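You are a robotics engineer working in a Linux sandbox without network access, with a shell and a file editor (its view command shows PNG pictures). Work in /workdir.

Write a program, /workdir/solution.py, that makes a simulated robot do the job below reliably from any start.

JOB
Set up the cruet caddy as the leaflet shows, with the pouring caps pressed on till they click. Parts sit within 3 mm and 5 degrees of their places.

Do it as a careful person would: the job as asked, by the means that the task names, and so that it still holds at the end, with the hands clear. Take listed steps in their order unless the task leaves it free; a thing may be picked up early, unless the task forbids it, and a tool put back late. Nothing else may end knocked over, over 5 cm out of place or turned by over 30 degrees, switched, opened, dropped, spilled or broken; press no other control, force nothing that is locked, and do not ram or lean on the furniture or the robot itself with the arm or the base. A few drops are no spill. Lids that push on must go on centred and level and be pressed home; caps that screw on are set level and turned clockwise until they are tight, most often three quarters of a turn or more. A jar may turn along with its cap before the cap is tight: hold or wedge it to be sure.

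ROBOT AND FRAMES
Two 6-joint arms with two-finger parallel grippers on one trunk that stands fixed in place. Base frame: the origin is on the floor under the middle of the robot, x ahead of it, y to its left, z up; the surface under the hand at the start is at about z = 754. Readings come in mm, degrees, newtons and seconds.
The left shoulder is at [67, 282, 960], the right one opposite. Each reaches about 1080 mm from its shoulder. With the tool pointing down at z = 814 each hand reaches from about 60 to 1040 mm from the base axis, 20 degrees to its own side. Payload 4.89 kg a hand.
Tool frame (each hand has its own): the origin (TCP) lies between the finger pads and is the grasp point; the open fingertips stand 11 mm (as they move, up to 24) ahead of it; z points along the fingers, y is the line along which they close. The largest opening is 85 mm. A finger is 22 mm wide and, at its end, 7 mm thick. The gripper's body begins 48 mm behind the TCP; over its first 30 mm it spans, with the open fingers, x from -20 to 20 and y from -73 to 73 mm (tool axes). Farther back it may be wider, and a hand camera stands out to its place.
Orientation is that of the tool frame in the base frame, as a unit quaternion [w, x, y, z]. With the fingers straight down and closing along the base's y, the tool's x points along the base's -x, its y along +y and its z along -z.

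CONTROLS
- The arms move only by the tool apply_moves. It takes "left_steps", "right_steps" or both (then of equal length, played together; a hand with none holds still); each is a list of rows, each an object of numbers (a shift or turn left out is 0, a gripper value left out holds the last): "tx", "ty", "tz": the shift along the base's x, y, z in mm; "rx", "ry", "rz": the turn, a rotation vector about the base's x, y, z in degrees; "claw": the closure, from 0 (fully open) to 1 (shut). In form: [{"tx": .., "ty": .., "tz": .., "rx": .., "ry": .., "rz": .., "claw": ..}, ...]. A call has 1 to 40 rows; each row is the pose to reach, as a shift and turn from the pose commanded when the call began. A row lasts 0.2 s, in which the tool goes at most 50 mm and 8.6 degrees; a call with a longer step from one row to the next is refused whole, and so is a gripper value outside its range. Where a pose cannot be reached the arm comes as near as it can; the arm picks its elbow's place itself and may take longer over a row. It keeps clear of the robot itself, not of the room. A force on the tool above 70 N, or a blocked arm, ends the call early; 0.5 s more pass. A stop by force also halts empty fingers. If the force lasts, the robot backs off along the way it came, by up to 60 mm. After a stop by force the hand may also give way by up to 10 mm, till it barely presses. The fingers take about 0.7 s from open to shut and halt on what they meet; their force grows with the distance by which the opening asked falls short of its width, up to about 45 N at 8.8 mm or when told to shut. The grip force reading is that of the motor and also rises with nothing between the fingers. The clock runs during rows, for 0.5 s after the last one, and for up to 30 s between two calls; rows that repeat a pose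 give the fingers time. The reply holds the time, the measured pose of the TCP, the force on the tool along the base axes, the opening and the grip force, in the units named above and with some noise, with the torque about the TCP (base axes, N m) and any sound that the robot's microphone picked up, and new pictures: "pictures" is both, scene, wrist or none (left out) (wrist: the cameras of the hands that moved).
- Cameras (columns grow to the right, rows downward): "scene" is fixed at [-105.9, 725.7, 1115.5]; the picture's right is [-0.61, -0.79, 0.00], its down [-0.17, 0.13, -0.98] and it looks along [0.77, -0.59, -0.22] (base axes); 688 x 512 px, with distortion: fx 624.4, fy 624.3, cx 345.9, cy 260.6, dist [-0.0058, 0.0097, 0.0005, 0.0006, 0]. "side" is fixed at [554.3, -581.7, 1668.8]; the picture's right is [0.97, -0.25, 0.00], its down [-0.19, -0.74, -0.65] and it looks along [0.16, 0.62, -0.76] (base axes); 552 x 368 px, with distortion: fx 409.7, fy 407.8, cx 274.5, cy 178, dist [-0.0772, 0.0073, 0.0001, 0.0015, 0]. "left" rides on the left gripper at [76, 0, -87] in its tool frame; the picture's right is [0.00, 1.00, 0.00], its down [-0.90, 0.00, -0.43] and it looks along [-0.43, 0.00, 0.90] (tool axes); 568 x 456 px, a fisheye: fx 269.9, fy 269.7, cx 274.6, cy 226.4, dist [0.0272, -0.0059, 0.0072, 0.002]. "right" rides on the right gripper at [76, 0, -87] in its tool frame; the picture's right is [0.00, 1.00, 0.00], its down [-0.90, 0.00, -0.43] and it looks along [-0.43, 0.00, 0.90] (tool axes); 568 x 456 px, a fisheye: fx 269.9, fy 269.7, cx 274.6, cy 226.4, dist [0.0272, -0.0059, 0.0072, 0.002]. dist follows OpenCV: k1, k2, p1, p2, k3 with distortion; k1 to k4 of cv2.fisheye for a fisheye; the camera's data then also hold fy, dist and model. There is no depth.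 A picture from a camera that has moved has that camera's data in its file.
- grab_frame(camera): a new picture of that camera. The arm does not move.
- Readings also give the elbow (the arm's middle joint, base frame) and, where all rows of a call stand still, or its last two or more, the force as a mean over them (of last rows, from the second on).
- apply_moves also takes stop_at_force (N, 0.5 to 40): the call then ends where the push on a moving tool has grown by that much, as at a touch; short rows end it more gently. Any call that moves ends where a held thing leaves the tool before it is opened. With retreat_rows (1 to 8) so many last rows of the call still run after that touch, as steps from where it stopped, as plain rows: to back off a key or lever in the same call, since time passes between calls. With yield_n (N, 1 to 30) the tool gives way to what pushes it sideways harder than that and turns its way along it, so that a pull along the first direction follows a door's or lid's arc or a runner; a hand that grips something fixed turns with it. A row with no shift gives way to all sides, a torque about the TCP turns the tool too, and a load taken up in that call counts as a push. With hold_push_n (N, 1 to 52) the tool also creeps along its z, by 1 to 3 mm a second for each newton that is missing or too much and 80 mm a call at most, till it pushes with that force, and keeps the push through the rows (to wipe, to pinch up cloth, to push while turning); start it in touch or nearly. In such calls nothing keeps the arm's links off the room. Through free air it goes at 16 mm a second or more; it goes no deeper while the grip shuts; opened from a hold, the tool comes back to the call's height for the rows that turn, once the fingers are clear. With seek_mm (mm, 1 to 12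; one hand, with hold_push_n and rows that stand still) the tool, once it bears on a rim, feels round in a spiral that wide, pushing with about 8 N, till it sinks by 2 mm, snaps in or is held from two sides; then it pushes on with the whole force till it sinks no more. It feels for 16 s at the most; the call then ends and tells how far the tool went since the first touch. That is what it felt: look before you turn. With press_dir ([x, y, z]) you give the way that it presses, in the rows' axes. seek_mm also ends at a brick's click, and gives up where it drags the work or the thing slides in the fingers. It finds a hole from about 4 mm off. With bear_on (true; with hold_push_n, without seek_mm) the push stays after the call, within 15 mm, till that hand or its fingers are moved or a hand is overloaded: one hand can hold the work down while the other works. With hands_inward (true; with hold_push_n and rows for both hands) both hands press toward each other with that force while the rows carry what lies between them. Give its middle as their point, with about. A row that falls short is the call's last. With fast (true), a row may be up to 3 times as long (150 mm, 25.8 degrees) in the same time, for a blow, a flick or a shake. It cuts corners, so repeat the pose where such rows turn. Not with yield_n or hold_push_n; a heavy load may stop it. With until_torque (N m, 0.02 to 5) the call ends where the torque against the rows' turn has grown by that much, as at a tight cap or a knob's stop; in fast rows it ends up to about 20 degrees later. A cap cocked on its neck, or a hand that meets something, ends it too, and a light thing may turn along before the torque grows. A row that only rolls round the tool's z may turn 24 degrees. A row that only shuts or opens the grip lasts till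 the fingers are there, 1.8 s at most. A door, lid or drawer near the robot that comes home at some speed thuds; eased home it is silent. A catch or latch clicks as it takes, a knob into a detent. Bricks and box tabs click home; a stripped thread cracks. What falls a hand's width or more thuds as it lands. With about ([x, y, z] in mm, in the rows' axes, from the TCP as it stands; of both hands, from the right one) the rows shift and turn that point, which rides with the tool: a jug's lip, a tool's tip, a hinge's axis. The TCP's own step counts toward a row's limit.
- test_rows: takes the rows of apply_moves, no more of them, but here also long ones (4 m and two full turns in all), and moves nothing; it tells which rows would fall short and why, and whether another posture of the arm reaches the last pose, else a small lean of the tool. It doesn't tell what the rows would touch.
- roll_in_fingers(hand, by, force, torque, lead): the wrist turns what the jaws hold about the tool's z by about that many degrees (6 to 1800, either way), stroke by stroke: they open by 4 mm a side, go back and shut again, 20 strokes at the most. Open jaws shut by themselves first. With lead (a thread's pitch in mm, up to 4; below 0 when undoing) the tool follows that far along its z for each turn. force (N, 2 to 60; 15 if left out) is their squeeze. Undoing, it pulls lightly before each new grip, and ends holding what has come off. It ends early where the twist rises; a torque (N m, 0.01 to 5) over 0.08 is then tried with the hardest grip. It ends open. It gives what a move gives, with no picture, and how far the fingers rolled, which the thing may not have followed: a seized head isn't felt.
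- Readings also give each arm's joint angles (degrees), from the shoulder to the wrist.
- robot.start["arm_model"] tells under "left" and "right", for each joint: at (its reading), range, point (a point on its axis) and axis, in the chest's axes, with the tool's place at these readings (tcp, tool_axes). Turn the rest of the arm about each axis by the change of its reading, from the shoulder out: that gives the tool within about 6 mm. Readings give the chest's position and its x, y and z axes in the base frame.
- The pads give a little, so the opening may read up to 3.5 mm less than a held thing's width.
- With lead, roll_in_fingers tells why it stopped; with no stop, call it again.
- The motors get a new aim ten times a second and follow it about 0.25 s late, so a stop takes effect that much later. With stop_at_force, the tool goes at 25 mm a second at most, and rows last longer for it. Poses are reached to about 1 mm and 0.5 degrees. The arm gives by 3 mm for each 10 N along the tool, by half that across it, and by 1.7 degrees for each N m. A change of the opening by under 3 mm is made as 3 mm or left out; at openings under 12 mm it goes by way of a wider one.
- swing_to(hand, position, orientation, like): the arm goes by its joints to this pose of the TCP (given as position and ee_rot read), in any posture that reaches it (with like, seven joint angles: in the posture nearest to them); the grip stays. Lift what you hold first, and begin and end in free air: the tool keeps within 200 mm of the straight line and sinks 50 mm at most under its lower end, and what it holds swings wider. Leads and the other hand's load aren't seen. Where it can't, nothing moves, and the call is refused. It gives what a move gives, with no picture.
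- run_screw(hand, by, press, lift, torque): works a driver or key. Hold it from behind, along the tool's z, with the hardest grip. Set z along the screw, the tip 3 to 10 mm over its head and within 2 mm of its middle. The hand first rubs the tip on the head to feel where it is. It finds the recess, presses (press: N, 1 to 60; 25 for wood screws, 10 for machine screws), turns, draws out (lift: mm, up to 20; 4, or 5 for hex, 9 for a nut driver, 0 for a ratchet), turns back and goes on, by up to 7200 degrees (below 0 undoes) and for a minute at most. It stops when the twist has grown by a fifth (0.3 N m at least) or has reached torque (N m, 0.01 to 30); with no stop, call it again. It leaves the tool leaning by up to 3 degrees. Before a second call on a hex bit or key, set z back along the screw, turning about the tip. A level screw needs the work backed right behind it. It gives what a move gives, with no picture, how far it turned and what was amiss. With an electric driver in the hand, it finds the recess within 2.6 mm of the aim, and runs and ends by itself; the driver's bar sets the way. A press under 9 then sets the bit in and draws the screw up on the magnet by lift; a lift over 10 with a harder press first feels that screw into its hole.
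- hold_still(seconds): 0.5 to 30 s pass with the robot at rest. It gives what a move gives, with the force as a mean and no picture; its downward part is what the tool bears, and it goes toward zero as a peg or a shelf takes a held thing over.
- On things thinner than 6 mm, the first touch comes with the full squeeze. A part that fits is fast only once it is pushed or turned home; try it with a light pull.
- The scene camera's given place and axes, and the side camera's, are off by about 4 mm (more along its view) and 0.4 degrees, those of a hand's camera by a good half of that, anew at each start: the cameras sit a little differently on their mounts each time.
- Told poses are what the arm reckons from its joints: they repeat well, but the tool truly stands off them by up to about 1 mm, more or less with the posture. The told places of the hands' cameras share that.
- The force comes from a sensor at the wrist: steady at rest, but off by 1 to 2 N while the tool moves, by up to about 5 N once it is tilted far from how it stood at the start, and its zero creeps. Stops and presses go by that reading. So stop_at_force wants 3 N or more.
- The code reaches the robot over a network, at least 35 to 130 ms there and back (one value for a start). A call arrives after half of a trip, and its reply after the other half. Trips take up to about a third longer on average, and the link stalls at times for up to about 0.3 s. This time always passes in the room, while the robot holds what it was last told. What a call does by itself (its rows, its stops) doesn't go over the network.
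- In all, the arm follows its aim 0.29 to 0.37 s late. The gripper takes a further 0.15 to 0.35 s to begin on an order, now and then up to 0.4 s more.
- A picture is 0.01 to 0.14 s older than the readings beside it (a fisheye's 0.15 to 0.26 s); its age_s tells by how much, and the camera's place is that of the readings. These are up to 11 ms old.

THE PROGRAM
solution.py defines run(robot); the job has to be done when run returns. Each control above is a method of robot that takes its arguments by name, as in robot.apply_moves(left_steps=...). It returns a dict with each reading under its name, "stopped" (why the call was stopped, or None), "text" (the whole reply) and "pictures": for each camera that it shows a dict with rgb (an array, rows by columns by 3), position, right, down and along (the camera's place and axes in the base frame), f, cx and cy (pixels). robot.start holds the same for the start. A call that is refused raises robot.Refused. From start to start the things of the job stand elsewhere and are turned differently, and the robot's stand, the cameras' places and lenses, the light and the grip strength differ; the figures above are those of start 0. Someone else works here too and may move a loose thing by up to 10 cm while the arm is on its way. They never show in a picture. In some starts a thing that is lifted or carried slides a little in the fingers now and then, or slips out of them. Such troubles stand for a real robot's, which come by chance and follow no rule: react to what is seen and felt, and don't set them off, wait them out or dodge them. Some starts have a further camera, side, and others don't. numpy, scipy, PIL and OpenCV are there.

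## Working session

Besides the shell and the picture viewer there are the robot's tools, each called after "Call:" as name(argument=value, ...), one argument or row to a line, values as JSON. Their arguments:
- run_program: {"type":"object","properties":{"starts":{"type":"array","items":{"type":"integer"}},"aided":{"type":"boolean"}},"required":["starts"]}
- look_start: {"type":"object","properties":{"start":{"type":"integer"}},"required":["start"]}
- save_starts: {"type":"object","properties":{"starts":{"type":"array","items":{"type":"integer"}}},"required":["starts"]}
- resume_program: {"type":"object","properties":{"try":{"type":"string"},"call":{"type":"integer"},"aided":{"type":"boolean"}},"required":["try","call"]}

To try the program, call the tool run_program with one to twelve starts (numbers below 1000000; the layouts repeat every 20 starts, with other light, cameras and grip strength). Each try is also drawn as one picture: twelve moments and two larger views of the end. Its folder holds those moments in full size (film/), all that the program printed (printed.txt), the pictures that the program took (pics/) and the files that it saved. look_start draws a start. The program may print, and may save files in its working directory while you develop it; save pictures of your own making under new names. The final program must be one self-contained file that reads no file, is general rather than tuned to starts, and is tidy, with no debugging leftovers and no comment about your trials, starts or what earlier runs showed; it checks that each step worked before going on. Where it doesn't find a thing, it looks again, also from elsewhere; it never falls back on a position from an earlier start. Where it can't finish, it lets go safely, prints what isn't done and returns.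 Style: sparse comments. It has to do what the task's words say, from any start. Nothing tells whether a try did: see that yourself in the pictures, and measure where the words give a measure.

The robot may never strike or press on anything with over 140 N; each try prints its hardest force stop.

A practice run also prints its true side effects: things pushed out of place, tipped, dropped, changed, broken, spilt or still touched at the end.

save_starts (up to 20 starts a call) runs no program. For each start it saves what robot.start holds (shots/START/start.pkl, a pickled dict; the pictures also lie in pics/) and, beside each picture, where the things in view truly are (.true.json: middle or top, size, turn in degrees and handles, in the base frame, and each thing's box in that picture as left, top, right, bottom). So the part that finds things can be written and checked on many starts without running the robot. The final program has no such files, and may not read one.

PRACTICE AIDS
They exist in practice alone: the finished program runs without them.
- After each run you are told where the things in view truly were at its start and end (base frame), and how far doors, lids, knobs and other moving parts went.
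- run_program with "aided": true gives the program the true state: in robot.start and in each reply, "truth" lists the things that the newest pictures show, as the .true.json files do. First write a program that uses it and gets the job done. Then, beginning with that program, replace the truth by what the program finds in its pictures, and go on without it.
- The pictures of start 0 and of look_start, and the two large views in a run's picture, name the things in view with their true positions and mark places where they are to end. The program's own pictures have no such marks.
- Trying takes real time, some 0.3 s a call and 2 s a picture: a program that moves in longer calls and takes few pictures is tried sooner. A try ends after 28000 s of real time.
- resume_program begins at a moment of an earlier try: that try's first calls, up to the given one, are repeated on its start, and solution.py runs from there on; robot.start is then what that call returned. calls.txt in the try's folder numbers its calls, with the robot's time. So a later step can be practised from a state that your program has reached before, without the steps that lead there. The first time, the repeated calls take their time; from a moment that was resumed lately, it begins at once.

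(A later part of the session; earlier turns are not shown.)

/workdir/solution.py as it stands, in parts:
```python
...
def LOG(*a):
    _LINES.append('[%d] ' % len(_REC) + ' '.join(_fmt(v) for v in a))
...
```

```bash
cd /workdir && sed -n 1,370p src/p4_job.py
```

```text
# ---------------------------------------------------------------- the leaflet's parts and their grasps

Part = collections.namedtuple("Part", "shape colour host place mouth play")
Pinch = collections.namedtuple("Pinch", "point across width depth squeeze cost", defaults=[10.0, 0.0])
Grasp = collections.namedtuple("Grasp", "tool width squeeze cost headroom")
Plan = collections.namedtuple("Plan", "cost arm grasp start goal")
NO_PLAN = Plan(np.inf, None, None, None, None)
X, Y, Z = (1, 0, 0), (0, 1, 0), (0, 0, 1)

# In the leaflet's order. A place is in the host's frame; the mouth is the height over it at which
# the part enters, and the play is the room that it has there.
PARTS = {
    "long divider": Part(LONG_DIVIDER, "wood", "caddy", frame(0, -9.5, FLOOR), 38, 0.9),
    "short divider": Part(SHORT_DIVIDER, "wood", "caddy", frame(-14, -9.5, FLOOR, rz=90), 38, 0.9),
    "number sign": Part(SIGN, "wood", "caddy", frame(0, 70, FLOOR), 38, 0.9),
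    "vinegar cruet": Part(CRUET, "white", "caddy", frame(-48, -43.5, FLOOR), 52, 3),
    "soy cruet": Part(CRUET, "black", "caddy", frame(-48, 24.5, FLOOR), 52, 3),
    "blue cap": Part(CAP, "blue", "vinegar cruet", frame(z=90), 10, 1.3),
    "red cap": Part(CAP, "red", "soy cruet", frame(z=90), 10, 1.3),
    "chilli pot": Part(POT, "green", "caddy", frame(34, -43.5, FLOOR), 52, 3),
    "wipes carton": Part(CARTON, "orange", "caddy", frame(34, 24.5, FLOOR), 52, 3),
    "pot lid": Part(LID, "green", "chilli pot", frame(z=53), 7, 1.1),
}
PLATES = (LONG_DIVIDER, SHORT_DIVIDER, SIGN)
PAD = np.array(list(itertools.product(spaced(-11, 11, 1), [0], spaced(-30, 0, 1))))
GENTLE = 2.0
SPARE = 15.0  # the cost of the pinches that are meant for things that have fallen over


def end_pinches(x):
    return [Pinch((end, 0, 26), across, width, depth, cost=SPARE)
            for end in (-x, x) for across, width, depth in ((Y, 6, 12), (Z, 52, 2.5), (Z, 52, 9))]


PINCHES = {
    LONG_DIVIDER: [Pinch((3, 0, 35), Y, 6, 17), *end_pinches(69), *end_pinches(44)],
    SHORT_DIVIDER: [Pinch((18, 0, 35), Y, 6, 17), *end_pinches(56), *end_pinches(28)],
    SIGN: [Pinch((0, 0, 120), Y, 8, 21), Pinch((34, 0, 25), Y, 8, 16, cost=SPARE), Pinch((34, 0, 70), Y, 8, 16, cost=SPARE)],
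    CRUET: [Pinch((0, 0, 60), Y, 49, 6), Pinch((0, 0, 25), Y, 49, 12, cost=SPARE)],
    CAP: [Pinch((0, 0, 10), Y, 34, 7.5), Pinch((0, 0, 8), Y, 34, 11, cost=SPARE)],
    POT: [Pinch((0, 24.3, 50), Y, 4, 9), Pinch((37.3, 0, 50), X, 4, 9), Pinch((0, 0, 57), X, 78, 3, cost=40),
          Pinch((0, 0, 20), Y, 52, 10, cost=SPARE), Pinch((0, 0, 20), X, 78, 10, cost=40)],
    CARTON: [Pinch((0, 0, 69), X, 80, 6, GENTLE), Pinch((0, 0, 60), Y, 50, 10, GENTLE),
             Pinch((0, 0, 25), X, 80, 6, GENTLE, SPARE), Pinch((0, 0, 25), Y, 50, 6, GENTLE, SPARE)],
    LID: [*(Pinch((0, 0, 22), tuple(frame(rz=yaw)[:3, 0]), 21, 7) for yaw in range(0, 180, 30)),
          Pinch((0, 0, 9), Y, 52, 8, cost=SPARE), Pinch((0, 0, 9), X, 78, 8, cost=40)],
}


def symmetries(shape):
    step = 15 if shape.round else 360 if shape is LONG_DIVIDER else 180
    return [frame(rz=yaw) for yaw in range(0, 360, step)]


@functools.lru_cache(None)
def grasps(shape):
    """The ways to hold a shape: the tool's pose in its frame, and how far back the fingers are clear of it."""
    found = []
    for pinch, swing, flip in itertools.product(PINCHES[shape], range(0, 360, 15), (1, -1)):
        across = flip * np.array(pinch.across, float)
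        along = frame(0, 0, 0, *(across * swing))[:3, :3] @ (np.array(X) if across[2] else -UP)
        corner = 11 * min(abs(np.sin(np.radians(swing))), abs(np.cos(np.radians(swing))))
        tool = np.eye(4)
        tool[:3] = np.c_[np.cross(across, along), across, along,
                         pinch.point + along * (pinch.depth - corner - fingertip(pinch.width))]
        skin = apply(inv(tool), shape.skin)
        headroom = fingertip(pinch.width) - skin[np.abs(skin[:, 0]) < 25, 2].min() + 12
        grasp = Grasp(tool, pinch.width, pinch.squeeze, pinch.cost, headroom)
        pad = apply(tool, PAD + (0, -50, fingertip(pinch.width)))
        contact = shape.hides(pad, apply(tool, np.array([0, 1e5, 0]))).sum()
        if contact > 90 and shape.distance(apply(tool, hand_shape(round(loose(grasp))).skin)).min() > 2:
            found.append(grasp)
    return found


def gap_between(giving, taking, twin):
    """How near two hands come to each other while one takes a thing from the other."""
    gap, theirs = 12, twin @ taking.tool
    for ours, widths in ((giving.width, (taking.width, wide(taking))), (loose(giving), (taking.width,))):
        hand = Thing("hand", hand_shape(round(ours)), pose=giving.tool)
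        for width, way in itertools.product(widths, (0, 20 * giving.tool[:3, 2], -20 * theirs[:3, 2])):
            gap = clearance(apply(theirs, hand_shape(round(width)).skin) + way, [hand], gap)
            if gap < 3:
                return 0
    return gap


def nearest_twin(shape, goal, pose):
    """Of the poses in which the shape looks as at the goal, the one turned least from this pose."""
    yaw = yaw_of(inv(goal) @ pose)
    step = 360 / len(symmetries(shape))
    return goal @ frame(rz=yaw if shape.round else step * round(yaw / step))


def is_at(thing, goal, beside, turned):
    goal = nearest_twin(thing.shape, goal, thing.pose)
    off = thing.centre - thing.at(goal).centre
    return norm(off[:2]) < beside and abs(off[2]) < 4 and norm(turn_of(inv(goal) @ thing.pose)) < turned


# ---------------------------------------------------------------- the job

WORK_AREA = ((330, 1150), (-620, 620))
SURVEY = {"left": [(480, 140, -25, 0), (740, 150, -15, 8), (740, 420, -10, 5), (500, 420, 15, 0)],
          "right": [(480, -100, 25, 0), (780, -90, 20, 8), (800, -340, 0, 8), (480, -370, -15, 0)]}
SURVEY_HEIGHT = 335
MIDDLE = (550, 0)
ANY_HEIGHT = (20, 20, 20, 0.02, 0.02, 20)
CLOSE_UP = (20, 20, 1, 0.02, 0.02, 20)
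SEATED = (5, 5, 0.02, 0.01, 0.01, 5)
ASKEW = (5, 5, 3, 0.5, 0.5, 0.5)
SURE, POSSIBLE = 0.55, 0.3
SPIRAL = np.array(sorted(itertools.product(range(-2, 3), repeat=2), key=lambda step: np.hypot(*step))[:21], float)
TRIES = 8


class Job:
    def __init__(self, robot):
        self.arms = [Arm(robot, "right"), Arm(robot, "left")]
        self.table = 754.0  # as the task gives it, until the cameras have measured it
        self.things = {name: Thing(name, part.shape, part.colour) for name, part in PARTS.items()}
        self.lost = set(PARTS)
        self.just_found = set()
        self.handled = set()
        self.placed = set()

    # -------- what stands where

    def others(self, *names):
        away = {*names, *self.lost, *(arm.held.name for arm in self.arms if arm.held)}
        return [thing for name, thing in self.things.items() if name not in away]

    def goal(self, name):
        return self.things[PARTS[name].host].pose @ PARTS[name].place

    def seated(self, name, beside=9.0, turned=12.0):
        known = name not in self.lost and self.things[PARTS[name].host].pose is not None
        return known and is_at(self.things[name], self.goal(name), beside, turned)

    def done(self, name):
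        return name in self.placed and self.seated(name, 2.6, 4.0)

    def riders(self, host):
        return [thing.name for thing in self.others()
                if thing.name in PARTS and PARTS[thing.name].host == host and self.seated(thing.name)]

    def stack(self, name):
        return [name] + [above for rider in self.riders(name) for above in self.stack(rider)]

    def note(self, thing):
        """Keeps a thing's new pose, and moves what it bears along."""
        for rider in map(self.things.get, self.riders(thing.name)):
            self.note(rider.at(thing.pose @ inv(self.things[thing.name].pose) @ rider.pose))
        self.things[thing.name] = thing
        self.lost.discard(thing.name)

    def lose(self, name):
        self.lost.add(name)
        return Trouble(f"the {name} is not where it was")

    def room(self, points, things, enough=25.0):
        return min(clearance(points, things, enough), points[:, 2].min() - self.table + 6)

    # -------- moving about

    def other(self, arm):
        return self.arms[arm is self.arms[0]]

    def park(self, arm):
        parking = frame(400, 500 * arm.side, self.table + SURVEY_HEIGHT) @ DOWN
        if norm(arm.pose[:3, 3] - parking[:3, 3]) > 30:
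            self.travel(arm, parking)

    def sweep(self, arm, tool, opening):
        return np.vstack([arm.body(tool, opening)] + [thing.skin for thing in arm.load(tool)])

    def travel(self, arm, end):
        """Up, across and down, over all that stands on the table."""
        start, things = arm.pose, self.others()
        step, opening = (30, arm.opening) if arm.held else (44, OPEN)
        lowest = [self.sweep(arm, pose, opening)[:, 2].min() - self.table for pose in (start, end)]
        ways = []
        for height in range(135, 340, 25):
            up, over = (arm.within_reach(raised(pose, max(0, height - low))) for pose, low in zip((start, end), lowest))
            across = arm.line(up, over, step)
            ways.append((min(self.room(self.sweep(arm, pose, opening), things) for pose in across), up, across))
            if ways[-1][0] >= 24:
                break
        _, up, across = max(ways, key=lambda way: way[0])
        if norm(across[-1][:3, 3] - end[:3, 3]) > 1:
            across += arm.line(across[-1], end, step)
        if norm(up[:3, 3] - start[:3, 3]) > 1:
            arm.go(up, step)
        arm.follow(across, None if arm.held else OPEN)

    def viewpoint(self, arm, target, yaw, lean, distance):
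        """A clear pose from which the hand's camera looks at the target."""
        bearing = np.degrees(np.arctan2(*(target - arm.shoulder)[1::-1]))
        tool = frame(*target, rz=bearing + yaw) @ frame(ry=-lean) @ DOWN
        for distance in np.arange(distance, 520, 20):
            pose = arm.within_reach(tool @ frame(0.2 * distance - 76, 0, 87 - 0.98 * distance))
            if self.room(self.sweep(arm, pose, OPEN), self.others()) >= 20:
                break
        return pose

    def look_at(self, arm, target, sides):
        """Pictures of the target from sides given as (yaw, lean, distance)."""
        self.park(self.other(arm))
        views = []
        for side in sides[::1 if arm.posture(arm.pose)[2] < 0 else -1]:
            self.travel(arm, self.viewpoint(arm, target, *side))
            views.append(arm.look())
        return views

    def survey(self, aside=0):
        views = []
        for arm in self.arms:
            self.park(self.other(arm))
            for x, y, yaw, lean in SURVEY[arm.name]:
                spot = frame(x - 40 * aside, y + 45 * aside * arm.side, self.table + SURVEY_HEIGHT,
                             rz=yaw + 35 * aside * arm.side)
                self.travel(arm, arm.within_reach(spot @ frame(ry=-lean) @ DOWN))
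                views.append(arm.look())
        return views

    # -------- finding

    def get_to_know_the_table(self):
        for arm in self.arms:
            arm.lift(self.table + SURVEY_HEIGHT - arm.pose[2, 3], 30)
        views, caddy = [], Thing("caddy", CADDY, "wood")
        for aside in (0, 1, -1):
            views += self.survey(aside)
            for arm in self.arms:
                calibrate(arm.camera, views)
            score, found = search(caddy, frame(z=self.table), views, WORK_AREA, [], ANY_HEIGHT)
            LOG('caddy', score, found and found.pose)
            if score > 0.7:
                break
        if score < POSSIBLE:
            raise Trouble("the caddy is nowhere to be seen")
        self.table = found.pose[2, 3]
        self.things["caddy"] = caddy = found
        _, leaflet = search(Thing("leaflet", LEAFLET, "white"), raised(LEAFLET_LEAN, self.table), views,
                            WORK_AREA, [caddy], CLOSE_UP)
        if leaflet:
            self.note(leaflet)
            self.note(Thing("easel", EASEL, pose=leaflet.pose @ inv(LEAFLET_LEAN)))
        heights = []
        for arm in self.arms[::-1]:
            close = self.look_at(arm, caddy.centre, [(-80, 0, 270), (0, 30, 310), (80, 0, 270)])
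            caddy, = calibrate(arm.camera, views + close, [caddy])
            heights.append(caddy.pose[2, 3])
            LOG('calib', arm.name, arm.camera.fix, arm.camera.zoom, caddy.pose, likeness(caddy, close))
        self.table = np.mean(heights)
        self.note(caddy)
        for name in sorted(PARTS, key=lambda name: -PARTS[name].shape.radius):
            score, found = self.standing(name, views, WORK_AREA)
            if score >= POSSIBLE:
                self.note_found(found)
        self.just_found.clear()

    def note_found(self, thing):
        self.note(thing)
        self.just_found.add(thing.name)
        rest = f"rest of the {thing.name}"
        if thing.shape in PLATES and thing.name not in self.handled and not self.seated(thing.name):
            self.note(Thing(rest, rest_shape(thing.shape), "black", thing.pose))

    def standing(self, name, views, area):
        """The likeness and the pose of what is most like the thing standing in the area."""
        thing, others = self.things[name], self.others(*self.stack(name))
        if thing.shape in PLATES:
            others = [other for other in others if not other.name.startswith("rest")]
        score, found = search(thing, frame(z=self.table + REST_FLOOR * (thing.shape in PLATES)), views, area, others)
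        LOG('standing', name, score, found and found.pose)
        return score, found

    def anyhow(self, name, views, area):
        """The same for the thing in any pose."""
        score, found = self.standing(name, views, area)
        if name in PARTS:
            hints = [found.pose] if found else []
            hints += [self.goal(name)] if PARTS[name].host not in self.lost else []
            score, found = search_fallen(self.things[name], views, area, self.table, self.others(*self.stack(name)), hints)
            LOG('anyhow', name, score, found.centre - self.table * UP, angle(found.pose[:3, 2], UP))
            if angle(found.pose[:3, 2], UP) < 150 / found.shape.radius:
                level = found.at(frame(*found.centre, rz=yaw_of(found.pose)) @ frame(*-found.shape.centre))
                found = fit(level, views, self.others(name), CLOSE_UP, FINE)
        return score, found

    def look_round(self, name, spot, distance, reach):
        sides = [(-80, 15, distance), (0, 25, distance), (80, 15, distance)]
        views = self.look_at(self.arms[int(spot[1] > 0)], np.r_[spot[:2], self.table + 20], sides)
        return self.anyhow(name, views, [(middle - reach, middle + reach) for middle in spot[:2]])

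    def find(self, name):
        """Looks round where the thing was last, then all over the table, and closely at what may be it."""
        for aside in (None, 0, 1):
            if aside is not None:
                score, found = self.anyhow(name, self.survey(aside), WORK_AREA)
            elif self.things[name].pose is not None:
                score, found = self.look_round(name, self.things[name].centre, 330, 160)
            else:
                continue
            if found:
                score, found = self.look_round(name, found.centre, 160 + found.shape.radius, 40)
            if score >= SURE:
                return self.note_found(found)
        raise Trouble(f"the {name} is nowhere to be seen")

    def track(self, thing, views, slack, enough=SURE):
        """Keeps and returns the thing as the views show it, unless the last one fails to bear it out."""
        others = self.others(thing.name)
        seen = fit(thing, views, others, slack)
        score = likeness(seen, views[-1:], others)
        LOG('track', thing.name, inv(thing.pose) @ seen.pose, score)
        if score < (POSSIBLE if thing.name in self.just_found else enough):
            raise self.lose(thing.name)
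        self.note(seen.at(nearest_twin(thing.shape, seen.pose, self.things[thing.name].pose)))
        return seen

    def track_caddy(self, views):
        caddy = self.things["caddy"]
        self.track(caddy.at(frame(*caddy.pose[:2, 3], self.table, rz=yaw_of(caddy.pose))), views, CLOSE_UP, 0.62)

    def inspect(self, arm, names):
        """Measures from above how the parts sit; a cap or lid also shows where the part under it is."""
        target = np.mean([self.things[name].centre for name in names], axis=0)
        views = self.look_at(arm, np.r_[target[:2], self.table + 60], [(-90, 0, 200), (90, 0, 200)])
        self.track_caddy(views)
        for name in names:
            part = PARTS[name]
            thing = self.track(self.things[name], views, SEATED, POSSIBLE)
            LOG('sits', name, inv(self.things['caddy'].pose) @ thing.pose, inv(nearest_twin(thing.shape, self.goal(name), thing.pose)) @ thing.pose)
            if part.host != "caddy" and self.seated(name):
                host = self.things[part.host]
                self.things[part.host] = host.at(nearest_twin(host.shape, thing.pose @ inv(part.place), host.pose))

    # -------- planning

    def hold_cost(self, arm, thing, grasp, opening, rise):
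        tool = thing.pose @ grasp.tool
        lean = angle(tool[:3, 2], -UP)
        if lean > 72 or not all(map(arm.reaches, (tool, raised(tool, rise), tool @ frame(z=-grasp.headroom)))):
            return np.inf
        body, others = arm.body(tool, opening), self.others(thing.name)
        room = min(self.room(body - back * tool[:3, 2], others, 12) for back in (0, 20, 45))
        if room < -1 or body[:, 2].min() < self.table - 0.5:
            return np.inf
        elbow_room = self.room(body[body[:, 2] > body[:, 2].min() + 15], others)
        span, _, roll = arm.posture(tool)
        eye = apply(tool, np.array([76.0, 0, -87 - grasp.headroom]))
        blind = np.mean(np.any([other.hides(thing.skin[::9] + rise * UP / 2, eye) for other in others], 0))
        return (sum(weight / max(gap, 1) + 20 * max(1 - gap, 0) for weight, gap in ((20, room), (40, elbow_room)))
                + lean / 3 + 10 * ramp(span, 720, FULL_SPAN) + 5 * ramp(abs(roll), 130, 166) + abs(roll) / 90
                + 15 * blind + grasp.cost)

    def best_twin(self, arm, thing, grasp, opening, rise):
        """The cost and the pose that suit the grasp best, of all in which the thing looks the same."""
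        poses = [thing.pose @ twin for twin in symmetries(thing.shape)]
        costs = [self.hold_cost(arm, thing.at(pose), grasp, opening, rise) for pose in poses]
        return min(costs), poses[np.argmin(costs)]

    def plan(self, thing, goal, mouth, lean=5):
        """The best arm and grasp to bring the thing to the goal; its cost is infinite if there are none."""
        plans = [NO_PLAN]
        for arm, grasp in itertools.product(self.arms, grasps(thing.shape)):
```

```bash
cd /workdir && sed -n 371,725p src/p4_job.py
```

```text
            if angle((goal @ grasp.tool)[:3, 2], -UP) < lean:
                taking, start = self.best_twin(arm, thing, grasp, wide(grasp), 35)
                if taking < np.inf:
                    putting, end = self.best_twin(arm, thing.at(goal), grasp, loose(grasp), mouth + 45)
                    plans.append(Plan(taking + putting, arm, grasp, start, end))
        return min(plans, key=first)

    def free_spots(self, name):
        """Places to stand the thing: its rest, then bare ones on the table, those that both arms reach first."""
        if f"rest of the {name}" in self.things:
            yield self.things[f"rest of the {name}"].pose
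        spots = sorted(itertools.product(range(440, 830, 40), range(-440, 450, 40)),
                       key=lambda spot: norm(np.subtract(spot, MIDDLE) * (0.5, 1)))
        for room in (110, 80, 60):
            for x, y in spots:
                if clearance(np.array([[x, y, self.table + z] for z in (5, 50)]), self.others(name), room) >= room:
                    yield frame(x, y, self.table)

    def relay(self, thing, goal, mouth):
        """The plan to a place on the table from which the thing can be taken anew, with the cost of both legs."""
        plans = [NO_PLAN]
        for spot in itertools.islice(self.free_spots(thing.name), 0, 30, 3):
            for yaw in [0] if thing.shape.round else range(0, 180, 30):
                onward = self.plan(thing.at(spot @ frame(rz=yaw)), goal, mouth)
                if onward.cost < np.inf:
                    there = self.plan(thing, spot @ frame(rz=yaw), 0, lean=50)
                    plans.append(there._replace(cost=there.cost + onward.cost))
            if min(plans, key=first).cost < np.inf:
                break
        return min(plans, key=first)

    def meetings(self, thing, give, take):
        """The two plans joined at poses in the air where both hands lean in and stay clear of each other."""
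        for twin in symmetries(thing.shape)[::6 if thing.shape.round else 1]:
            ours, theirs = give.grasp.tool[:3, 2], (twin @ take.grasp.tool)[:3, 2]
            gap = 55 < angle(ours, theirs) < 125 and gap_between(give.grasp, take.grasp, twin)
            for yaw in (0, -30, 30) if gap else ():
                up, left = -unit(ours + theirs), give.arm.side * unit(theirs - ours)
                air = (frame(*MIDDLE, self.table + 220, rz=yaw)
                       @ frame(0, 0, 0, *turn_of(np.array([np.cross(left, up), left, up]))) @ frame(*-thing.shape.centre))
                cost = (give.cost + take.cost + 120 / gap + self.hold_cost(give.arm, thing.at(air), give.grasp, OPEN, 0)
                        + self.hold_cost(take.arm, thing.at(air @ twin), take.grasp, OPEN, 0))
                if cost < np.inf:
                    yield give._replace(cost=cost, goal=air), take._replace(start=air @ twin)

    def hand_over(self, thing, goal, mouth, lean):
        """Two plans: one hand takes the thing as it lies, the other takes it from that one to the goal."""
        gives, takes = [], []
        for arm, grasp in itertools.product(self.arms, grasps(thing.shape)):
            cost, start = self.best_twin(arm, thing, grasp, wide(grasp), 35)
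            gives += [Plan(cost, arm, grasp, start, None)] if cost < np.inf else []
            if angle((goal @ grasp.tool)[:3, 2], -UP) < lean:
                cost, end = self.best_twin(arm, thing.at(goal), grasp, loose(grasp), mouth + 45)
                takes += [Plan(cost, arm, grasp, None, end)] if cost < np.inf else []
        pairs = sorted(((give.cost + take.cost, give, take) for give in gives for take in takes
                        if give.arm is not take.arm), key=first)
        routes = (route for _, give, take in pairs for route in self.meetings(thing, give, take))
        return min(itertools.islice(routes, 60), key=lambda route: route[0].cost, default=(NO_PLAN,))

    def routes(self, thing, goal, mouth):
        """Ways to get the thing on, the simplest first. Each is one plan, or two that meet in the air."""
        yield self.plan(thing, goal, mouth),
        if mouth:
            yield self.hand_over(thing, goal, mouth, 5) if thing.shape in PLATES else (self.relay(thing, goal, mouth),)
            for spot in itertools.islice(self.free_spots(thing.name), 0, 10, 4):
                yield self.hand_over(thing, spot, 0, 50)

    # -------- handling

    def pick(self, name, plan):
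        arm, grasp, thing, views = plan.arm, plan.grasp, self.things[name].at(plan.start), []
        ready = grasp.tool @ frame(z=-grasp.headroom)
        slack = SEATED if self.seated(name) else CLOSE_UP if angle(thing.pose[:3, 2], UP) < 1 else ASKEW
        self.travel(arm, arm.within_reach(thing.pose @ ready @ frame(z=-60)))
        for opening in (OPEN, wide(grasp)):
            views.append(arm.look())
            thing = self.track(thing, views, slack, 0.5)
            arm.follow(arm.line(arm.pose, thing.pose @ ready, 30), opening)
        self.just_found.discard(name)
        start, arm.grasp = arm.pose, grasp
        if arm.feel(start[:3, 2], [(grasp.headroom, 5)]):
            arm.go(start)
            raise self.lose(name)
        holds, view = arm.pinch(grasp), arm.look()
        LOG('grip', arm.opening, arm.reply[arm.name + '_gripper_force'])
        # The jaws centre the thing and turn it flat; the rest stays as it was seen.
        off = inv(view.tool) @ thing.pose @ grasp.tool
        arm.held = thing.at(frame(off[0, 3], 0, off[2, 3], ry=turn_of(off)[1]) @ inv(grasp.tool))
        load, = arm.load(view.tool)
        LOG('held', likeness(load, [view], self.others()))
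        if not holds or likeness(load, [view], self.others()) < 0.2:
            arm.release()
            raise self.lose(name)
        arm.sighted, arm.source = as_sighted(load, view, self.others()), load.pose
        self.handled.add(name)
        self.placed.discard(name)

    def pass_over(self, name, give, take):
        giver = give.arm
        self.travel(giver, give.goal @ inv(giver.held.pose))
        giver.check_load()
        self.note(giver.hand)
        try:
            self.pick(name, take)
        finally:
            del self.things[giver.hand.name]
        giver.release()
        giver.go(giver.pose @ frame(z=-40))

    def drag(self, name):
        """With the fingertips on top of it, slides a thing that no hand can take into the open."""
        thing, others, options = self.things[name], self.others(name), []
        top = thing.skin[:, 2].max()
        for bearing, way in itertools.product(range(0, 360, 20), (30, 60, 120)):
            shifts = np.outer(np.arange(0, way + 1, 10), frame(rz=bearing)[:3, 0])
            rooms = [clearance(thing.skin + shift, others, 40) for shift in shifts]
            cost = 0.1 * norm((thing.centre + shifts[-1])[:2] - MIDDLE) + 0.05 * way - rooms[-1]
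            for arm, yaw in itertools.product(self.arms, (0, 90, -90)) if min(rooms) > min(rooms[0], 3) - 1 else ():
                tool = frame(*thing.centre[:2], top + fingertip(0), rz=yaw) @ DOWN
                room = min(self.room(arm.body(tool, 0) + shift, others) for shift in shifts)
                if room > 3 and arm.reaches(tool) and arm.reaches(moved(tool, shifts[-1])):
                    options.append((cost + 50 / room + arm.posture(tool)[0] / 100, arm, tool, shifts[-1]))
        self.lost.add(name)
        if not options:
            raise Trouble(f"no hand can take the {name} where it is")
        _, arm, tool, shift = min(options, key=first)
        LOG('drag', shift)
        self.park(self.other(arm))
        self.travel(arm, raised(tool, 60))
        arm.grip(0)
        arm.feel(-UP, [(55, 5), (65 + top - self.table, 1)], 4)
        arm.drive(arm.line(arm.pose, moved(arm.pose, shift), 5), hold_push_n=6)
        self.things[name] = thing.at(moved(thing.pose, shift))
        arm.lift(60)

    def follow_slide(self, arm, load, tool, view, slack, least):
        """Looks how far the load has sunk and swung in the jaws, and keeps that if it is at least so much."""
        others = self.others()
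        if view.camera is not arm.camera:
            others.append(arm.hand)
        pivot = frame(*apply(tool, (fingertip(arm.opening) - 10) * UP), rz=np.degrees(np.arctan2(-tool[0, 1], tool[1, 1])))
        fits = {sunk: fit(load.at(raised(load.pose, -sunk)), [view], others, slack, COARSE[1:], pivot)
                for sunk in range(-3, int(arm.grasp.headroom) - 9, 3)}
        scores = {sunk: likeness(seen, [view], others) - 0.05 * bool(sunk) for sunk, seen in fits.items()}
        seen = fits[max(scores, key=scores.get)]
        motion = inv(pivot) @ seen.pose @ inv(load.pose) @ pivot
        LOG('load', motion, scores[0], max(scores.values()))
        if max(scores.values()) > POSSIBLE and np.hypot(motion[2, 3], 3 * turn_of(motion)[1]) > least:
            if arm.held.shape is not CAP:
                seen = fit(seen, [view], others, (*slack[:4], 1, slack[5]), FINE, pivot)
            motion = inv(pivot) @ seen.pose @ inv(load.pose) @ pivot
            LOG('SLID', motion)
            arm.held = arm.held.at(inv(tool) @ pivot @ frame(z=motion[2, 3], ry=turn_of(motion)[1]) @ inv(pivot) @ load.pose)

    def watch_load(self, arm):
        view = arm.look()
        arm.check_load()
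        if arm.held.shape not in PLATES:
            load = Thing(arm.held.name, arm.sighted, arm.held.colour, view.tool @ arm.held.pose)
            swing = 0.01 if arm.held.shape in (CAP, LID) else 0.3
            self.follow_slide(arm, load, view.tool, view, (0.03, 0.03, 6, 0.01, swing, 0.01), 1.7)
        return view

    def watch_from_aside(self, arm):
        """A plate stands edge on to its own hand's camera, so the other hand looks how it hangs."""
        helper, tool = self.other(arm), arm.pose
        load, = arm.load(tool)
        busy = cKDTree(self.sweep(arm, tool, arm.opening))
        poses = [self.viewpoint(helper, load.centre, -helper.side * yaw, 45, 340) for yaw in range(0, 91, 15)]
        poses = [pose for pose in poses if helper.reaches(pose) and busy.query(helper.body(pose, OPEN))[0].min() > 70]
        LOG('aside', len(poses))
        if poses:
            self.travel(helper, max(poses, key=lambda pose: min(0.6, abs(unit(pose[:3, 3] - load.centre) @ tool[:3, 1]))))
            self.follow_slide(arm, load, tool, helper.look(), (0.5, 0.2, 6, 0.01, 3, 0.01), 3.5)
            self.park(helper)

    def set_down(self, arm, goal, mouth, play):
        """Lowers the load to the goal, tapping round for the opening where it lands on an edge."""
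        deepest, shifts = np.inf, []
        while True:
            height = (arm.pose @ arm.held.pose - goal)[2, 3]
            touched = arm.feel(-UP, [(11, 0.8), (height - 5, 2), (height + 9, 1)], 4)
            height = (arm.pose @ arm.held.pose - goal)[2, 3]
            LOG('lowered', height, (inv(goal) @ arm.pose @ arm.held.pose))
            arm.check_load()
            if height < (min(0.4 * mouth, 9) or 9):
                return touched
            if height < deepest - 5:
                deepest, shifts = height, list(play * np.diff(SPIRAL, axis=0))
            if not shifts:
                return False
            clear = raised(arm.pose, 3)
            arm.follow([clear, clear, moved(clear, goal[:3, :2] @ shifts.pop(0))])

    def let_go(self, arm, goal):
        thing = arm.held.at(goal)
        arm.release()
        self.note(thing)

    def put_aside(self, arm, goal):
        """Stands the load on the table or, if it is a plate, in its rest."""
        self.travel(arm, raised(goal, 60) @ inv(arm.held.pose))
        self.watch_load(arm)
        if arm.held.shape in PLATES:
            self.watch_from_aside(arm)
        arm.go(raised(goal, 20) @ inv(arm.held.pose), 15)
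        self.set_down(arm, goal, 0, 1)
        self.let_go(arm, goal)

    def hover(self, arm, name, height):
        """Carries the load over its place, following the caddy if that was moved; returns the place in the host."""
        part = PARTS[name]
        for _ in range(3):
            cost, goal = self.best_twin(arm, arm.held.at(self.goal(name)), arm.grasp, loose(arm.grasp), height)
            if cost == np.inf:
                break
            place = inv(self.things[part.host].pose) @ goal
            self.park(self.other(arm))
            self.travel(arm, raised(goal, height) @ inv(arm.held.pose))
            view = self.watch_load(arm)
            try:
                self.track_caddy([view])
                return place
            except Trouble:
                self.find("caddy")
        raise Trouble(f"the {name} cannot be brought over its place")

    def put_in(self, arm, name, place, mouth):
        part = PARTS[name]
        for _ in range(2):
            if part.shape in PLATES:
                self.watch_from_aside(arm)
            goal = self.things[part.host].pose @ place
            arm.go(raised(goal, mouth + 5) @ inv(arm.held.pose), 15)
            view = self.watch_load(arm)
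            self.track_caddy([view])
            goal = self.things[part.host].pose @ place
            arm.go(raised(goal, mouth + 4) @ inv(view.tool @ arm.held.pose) @ arm.pose, 15)
            if self.set_down(arm, goal, mouth, part.play):
                if part.shape is LID:
                    # Centred in the caddy, the lid draws the pot along.
                    shift = (self.goal(part.host) - self.things[part.host].pose)[:3, 3] * (1, 1, 0)
                    arm.go(moved(arm.pose, shift + 0.5 * UP))
                    goal = moved(goal, shift)
                return self.let_go(arm, goal)
            arm.lift(40)
        self.lost.add(part.host)
        raise Trouble(f"the {name} does not go in")

    def press(self, arm, name):
        """Presses on the cap with a fingertip each side of its spout until it clicks."""
        arm.grip(14)
        if not arm.feel(-UP, [(arm.grasp.headroom - 5, 2)], 5):
            raise self.lose(name)
        for _ in range(12):
            if arm.clicked or arm.force[2] > 50:
                self.placed.add(name)
                break
            arm.drive([raised(arm.pose, -3)] * 3)
            LOG('press', arm.pose[2, 3] - self.table, arm.force, arm.clicked)
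        arm.drive([raised(arm.pose, up) for up in range(4, 50, 4)])

    def advance(self, name):
        """Brings a part one move nearer to sitting in its place."""
        for missing in ("caddy", name):
            if missing in self.lost:
                self.find(missing)
        if self.done(name):
            return
        if PARTS[name].shape is POT and self.seated(name):
            name = self.stack(name)[-1]
        part, thing, goal = PARTS[name], self.things[name], self.goal(name)
        mouth = 0 if self.seated(name) else part.mouth
        route = next((route for route in self.routes(thing, goal, mouth) if route[0].cost < np.inf), None)
        LOG('==', name, mouth, [(plan.cost, plan.arm.name, plan.grasp.width, angle((plan.start @ plan.grasp.tool)[:3, 2], -UP), angle((plan.goal @ plan.grasp.tool)[:3, 2], -UP)) for plan in route or ()])
        if not route:
            return self.drag(name) if mouth else self.placed.add(name)
        self.park(self.other(route[0].arm))
        self.pick(name, route[0])
        route[0].arm.lift(30 if mouth else 4)
        if len(route) > 1:
            self.pass_over(name, *route)
        arm, end = route[-1].arm, route[-1].goal
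        if not is_at(thing.at(end), goal, 1, 1):
            LOG('relay')
            return self.put_aside(arm, end)
        if mouth:
            place = self.hover(arm, name, mouth + 45)
        else:
            place = inv(self.things[part.host].pose) @ nearest_twin(part.shape, goal, route[0].start)
        arm.clicked = False
        self.put_in(arm, name, place, mouth)
        if part.shape is CAP:
            self.press(arm, name)
        else:
            self.placed.add(name)
        self.inspect(arm, self.stack(name)[-1:])
        self.just_found.clear()
        if mouth and part.play > 2 and not self.seated(name, 1.6, 2.5):
            self.placed.discard(name)

    def free_the_hands(self):
        """Notes what has slipped out, and puts down what is still held."""
        for arm in self.arms:
            if arm.held and not arm.holds:
                self.things[arm.held.name], = arm.load(arm.pose)
                self.lost.add(arm.held.name)
                arm.held = None
        for arm in self.arms:
            if arm.held:
                spots = itertools.islice(self.free_spots(arm.held.name), 0, 40, 4)
                twins = (self.best_twin(arm, arm.held.at(spot), arm.grasp, loose(arm.grasp), 50) for spot in spots)
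                self.park(self.other(arm))
                self.put_aside(arm, next((pose for cost, pose in twins if cost < np.inf), arm.source))

    def check_all(self):
        if "caddy" in self.lost:
            self.find("caddy")
        self.inspect(self.arms[int(self.things["caddy"].centre[1] > 0)], [name for name in PARTS if not self.riders(name)])

    def work(self):
        self.get_to_know_the_table()
        tries, checked = collections.Counter(), False
        while True:
            name = next((name for name in PARTS if not self.done(name)), None)
            tries[name] += 1
            if tries[name] > TRIES or checked and not name:
                return
            try:
                checked = False
                self.free_the_hands()
                if name:
                    self.advance(name)
                else:
                    self.check_all()
                    checked = True
            except Trouble as trouble:
                print(f"Trying again: {trouble}")
                LOG('TROUBLE', trouble)

    def withdraw(self):
        for step in [self.free_the_hands] * 3 + [functools.partial(self.park, arm) for arm in self.arms] * 2:
            with contextlib.suppress(Trouble):
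                step()


def run(robot):
    job = Job(robot)
    try:
        job.work()
    except Trouble as trouble:
        print(f"Stopped: {trouble}")
    job.withdraw()
    undone = [name for name in PARTS if not job.done(name)]
    print(f"Not done: {', '.join(undone)}" if undone else "The caddy is set up.")
```

```bash
cd /workdir && cat > release.sh <<'EOF'
cat src/p1_geom.py src/p2_vision.py src/p3_arm.py src/p4_job.py | grep -v '^ *LOG(' > solution.py
python3 -c "import solution" && grep -c LOG solution.py; wc -l solution.py
EOF
sh release.sh; cat fin.py; python3 fin.py runs/015_start108 | cut -c1-1500
```

```text
0
1579 solution.py
"""Final errors in the caddy frame from the last truth of aided runs, and the notable log lines."""
import sys,pickle,re,numpy as np
G={'long divider':(0,-9.5,34,0,360),'short divider':(-14,-9.5,34,90,180),'number sign':(0,70,78,0,180),'vinegar cruet':(-48,-43.5,58,0,0),'soy cruet':(-48,24.5,58,0,0),'chilli pot':(34,-43.5,38,0,180),'wipes carton':(34,24.5,45.5,0,180),'chilli pot lid':(34,-43.5,75.5,0,180)}
for d in sys.argv[1:]:
    s,rec=pickle.load(open(d+'/rec.pkl','rb'));T={}
    for n,k,r in rec:
        if r.get('pictures'):
            for t in r.get('truth') or []: T[t['name']]=t
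    o=[]
    if T:
        c=T['cruet caddy'];a=np.radians(c['yaw']);R=np.array([[np.cos(a),np.sin(a)],[-np.sin(a),np.cos(a)]])
        for n,g in G.items():
            t=T[n];e=R@np.subtract(t['centre'],c['centre'])[:2]-g[:2];z=t['centre'][2]-c['centre'][2]+23-g[2]
            y=(t['yaw']-c['yaw']-g[3]+g[4]/2)%g[4]-g[4]/2 if g[4] else 0
            o.append('%.1f'%np.hypot(*e)+(' z%.0f'%z if abs(z)>1.2 else '')+(' yaw%.0f'%y if abs(y)>1.5 else '')+(' tilt%d'%t['tilt'] if t['tilt']>1 else ''))
    L=open(d+'/log.txt').read().split('\n');seq=[]
    for l in L:
        w=l.split()[1:]
        if not w: continue
        if w[0]=='==': seq.append(' '+w[1][:3]+'H'*(') (' in l))
        elif w[0]=='anyhow': seq.append('<%s %.0f>'%(w[3],float(w[-1])))
        elif w[-1]=='DROP': seq.append('!'+l.split()[0])
        elif w[-1]=='drop': pass
        elif w[0]=='lowered': seq.append('.')
        elif w[0]=='SLID': seq.append('s')
        elif w[0]=='relay': seq.append('R')
        elif w[0] in('TROUBLE','Traceback'): seq.append('{'+l[:70]+'}')
    print(d[5:],'|'.join(o),L[-2],'\n   ',''.join(seq))
015_start108 0.4|0.9|0.8|0.3|1.0|0.8|0.8|1.0 [523] cpu 292.21 
    <0.92 88><0.91 89> sho<0.91 91><0.92 91> shoH.......... num. vin![160]<0.84 91><0.86 90> vinR. vin. soy. blu![249]<0.90 3><0.85 1> blu. red![303]<0.91 2><0.89 1> red. chi![360]<0.83 89><0.78 88> chiR. chi. wip![429]<0.97 1><0.98 1> wip. pot![478]<0.92 1><0.85 0> pot.
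```

View /workdir/start0/pics/000_scene.png

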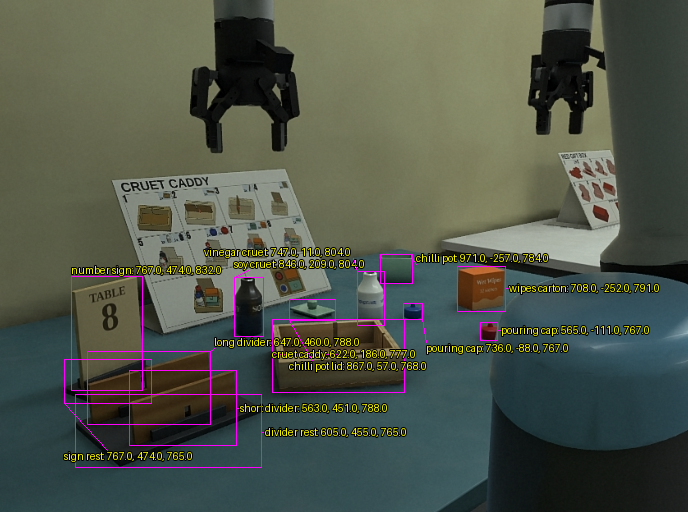

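Call:
run_program(
  starts=[115,117],
)

```text
start 115: the program ran to its end; ended at 811 s after 214 calls; force stops 0; side effects: none; picture: runs/016_start115/film.png
truly, at the start (base frame, mm): cruet caddy middle [666.0, 139.0, 775.0], turned 88.0 degrees; long divider middle [637.0, 386.0, 786.0], turned -61.0 degrees; short divider middle [564.0, 345.0, 786.0], turned -61.0 degrees; number sign middle [752.0, 435.0, 830.0], turned -98.0 degrees; soy cruet middle [519.0, -42.0, 802.0], turned 156.0 degrees; vinegar cruet middle [863.0, -48.0, 802.0], turned 50.0 degrees; chilli pot middle [472.0, -237.0, 782.0], turned 48.0 degrees; chilli pot lid middle [716.0, -102.0, 767.0], turned -69.0 degrees; wipes carton middle [904.0, -124.0, 790.0], turned -169.0 degrees; pouring cap middle [721.0, -274.0, 765.0], turned -31.0 degrees; pouring cap middle [766.0, -389.0, 765.0], turned -46.0 degrees; divider rest middle [601.0, 365.0, 763.0], turned -61.0 degrees; sign rest middle [752.0, 435.0, 763.0], turned -98.0 degrees
truly, at the end (base frame, mm): cruet caddy middle [666.0, 139.0, 775.0], turned 88.0 degrees; long divider middle [675.0, 138.0, 786.0], turned 88.0 degrees; short divider middle [675.0, 125.0, 786.0], turned -2.0 degrees; number sign middle [596.0, 141.0, 830.0], turned 88.0 degrees; soy cruet middle [519.0, -42.0, 802.0], turned 156.0 degrees; vinegar cruet middle [930.0, -72.0, 775.0], turned 71.0 degrees; chilli pot middle [472.0, -237.0, 782.0], turned 48.0 degrees; chilli pot lid middle [716.0, -102.0, 767.0], turned -69.0 degrees; wipes carton middle [907.0, -130.0, 790.0], turned -175.0 degrees; pouring cap middle [721.0, -274.0, 765.0], turned -31.0 degrees; pouring cap middle [766.0, -389.0, 765.0], turned -46.0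 degrees; divider rest middle [600.0, 365.0, 763.0], turned -61.0 degrees
Trying again: the right arm fell short: stopped in row 5 (right hand): the held thing left the tool; the commanded pose is now the measured one
Trying again: no hand can take the vinegar cruet where it is
Trying again: no hand can take the vinegar cruet where it is
Trying again: no hand can take the vinegar cruet where it is
Trying again: no hand can take the vinegar cruet where it is
Trying again: no hand can take the vinegar cruet where it is
Trying again: no hand can take the vinegar cruet where it is
Trying again: no hand can take the vinegar cruet where it is
Not done: vinegar cruet, soy cruet, blue cap, red cap, chilli pot, wipes carton, pot lid

start 117: the program ran to its end; ended at 801 s after 323 calls; force stops 0; side effects: none; picture: runs/016_start117/film.png
truly, at the start (base frame, mm): cruet caddy middle [742.0, 184.0, 779.0], turned -84.0 degrees; long divider middle [580.0, 438.0, 790.0], turned -79.0 degrees; short divider middle [497.0, 422.0, 790.0], turned -79.0 degrees; number sign middle [746.0, 433.0, 834.0], turned -116.0 degrees; soy cruet middle [537.0, 113.0, 806.0], turned 61.0 degrees; vinegar cruet middle [716.0, -138.0, 806.0], turned -33.0 degrees; chilli pot middle [673.0, -368.0, 786.0], turned 26.0 degrees; chilli pot lid middle [730.0, -268.0, 770.0], turned 157.0 degrees; wipes carton middle [610.0, -154.0, 793.0], turned -125.0 degrees; pouring cap middle [772.0, 39.0, 769.0], turned 160.0 degrees; pouring cap middle [514.0, -1.0, 769.0], turned 41.0 degrees; divider rest middle [538.0, 430.0, 767.0], turned -79.0 degrees; sign rest middle [746.0, 433.0, 767.0], turned -116.0 degrees
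truly, at the end (base frame, mm): cruet caddy middle [742.0, 184.0, 779.0], turned -84.0 degrees; long divider middle [733.0, 183.0, 790.0], turned -84.0 degrees; short divider middle [731.0, 197.0, 790.0], turned -174.0 degrees; number sign middle [812.0, 192.0, 834.0], turned 96.0 degrees; soy cruet middle [762.0, 235.0, 814.0], turned 82.0 degrees; vinegar cruet middle [693.0, 227.0, 814.0], turned -13.0 degrees; chilli pot middle [702.0, 144.0, 794.0], turned 96.0 degrees; chilli pot lid middle [703.0, 145.0, 831.0], turned 96.0 degrees; wipes carton middle [770.0, 153.0, 801.0], turned -83.0 degrees; pouring cap middle [762.0, 235.0, 867.0], turned -148.0 degrees; pouring cap middle [693.0, 227.0, 867.0], turned 63.0 degrees; divider rest middle [538.0, 430.0, 767.0], turned -79.0 degrees
Trying again: the chilli pot is not where it was
The caddy is set up.
```

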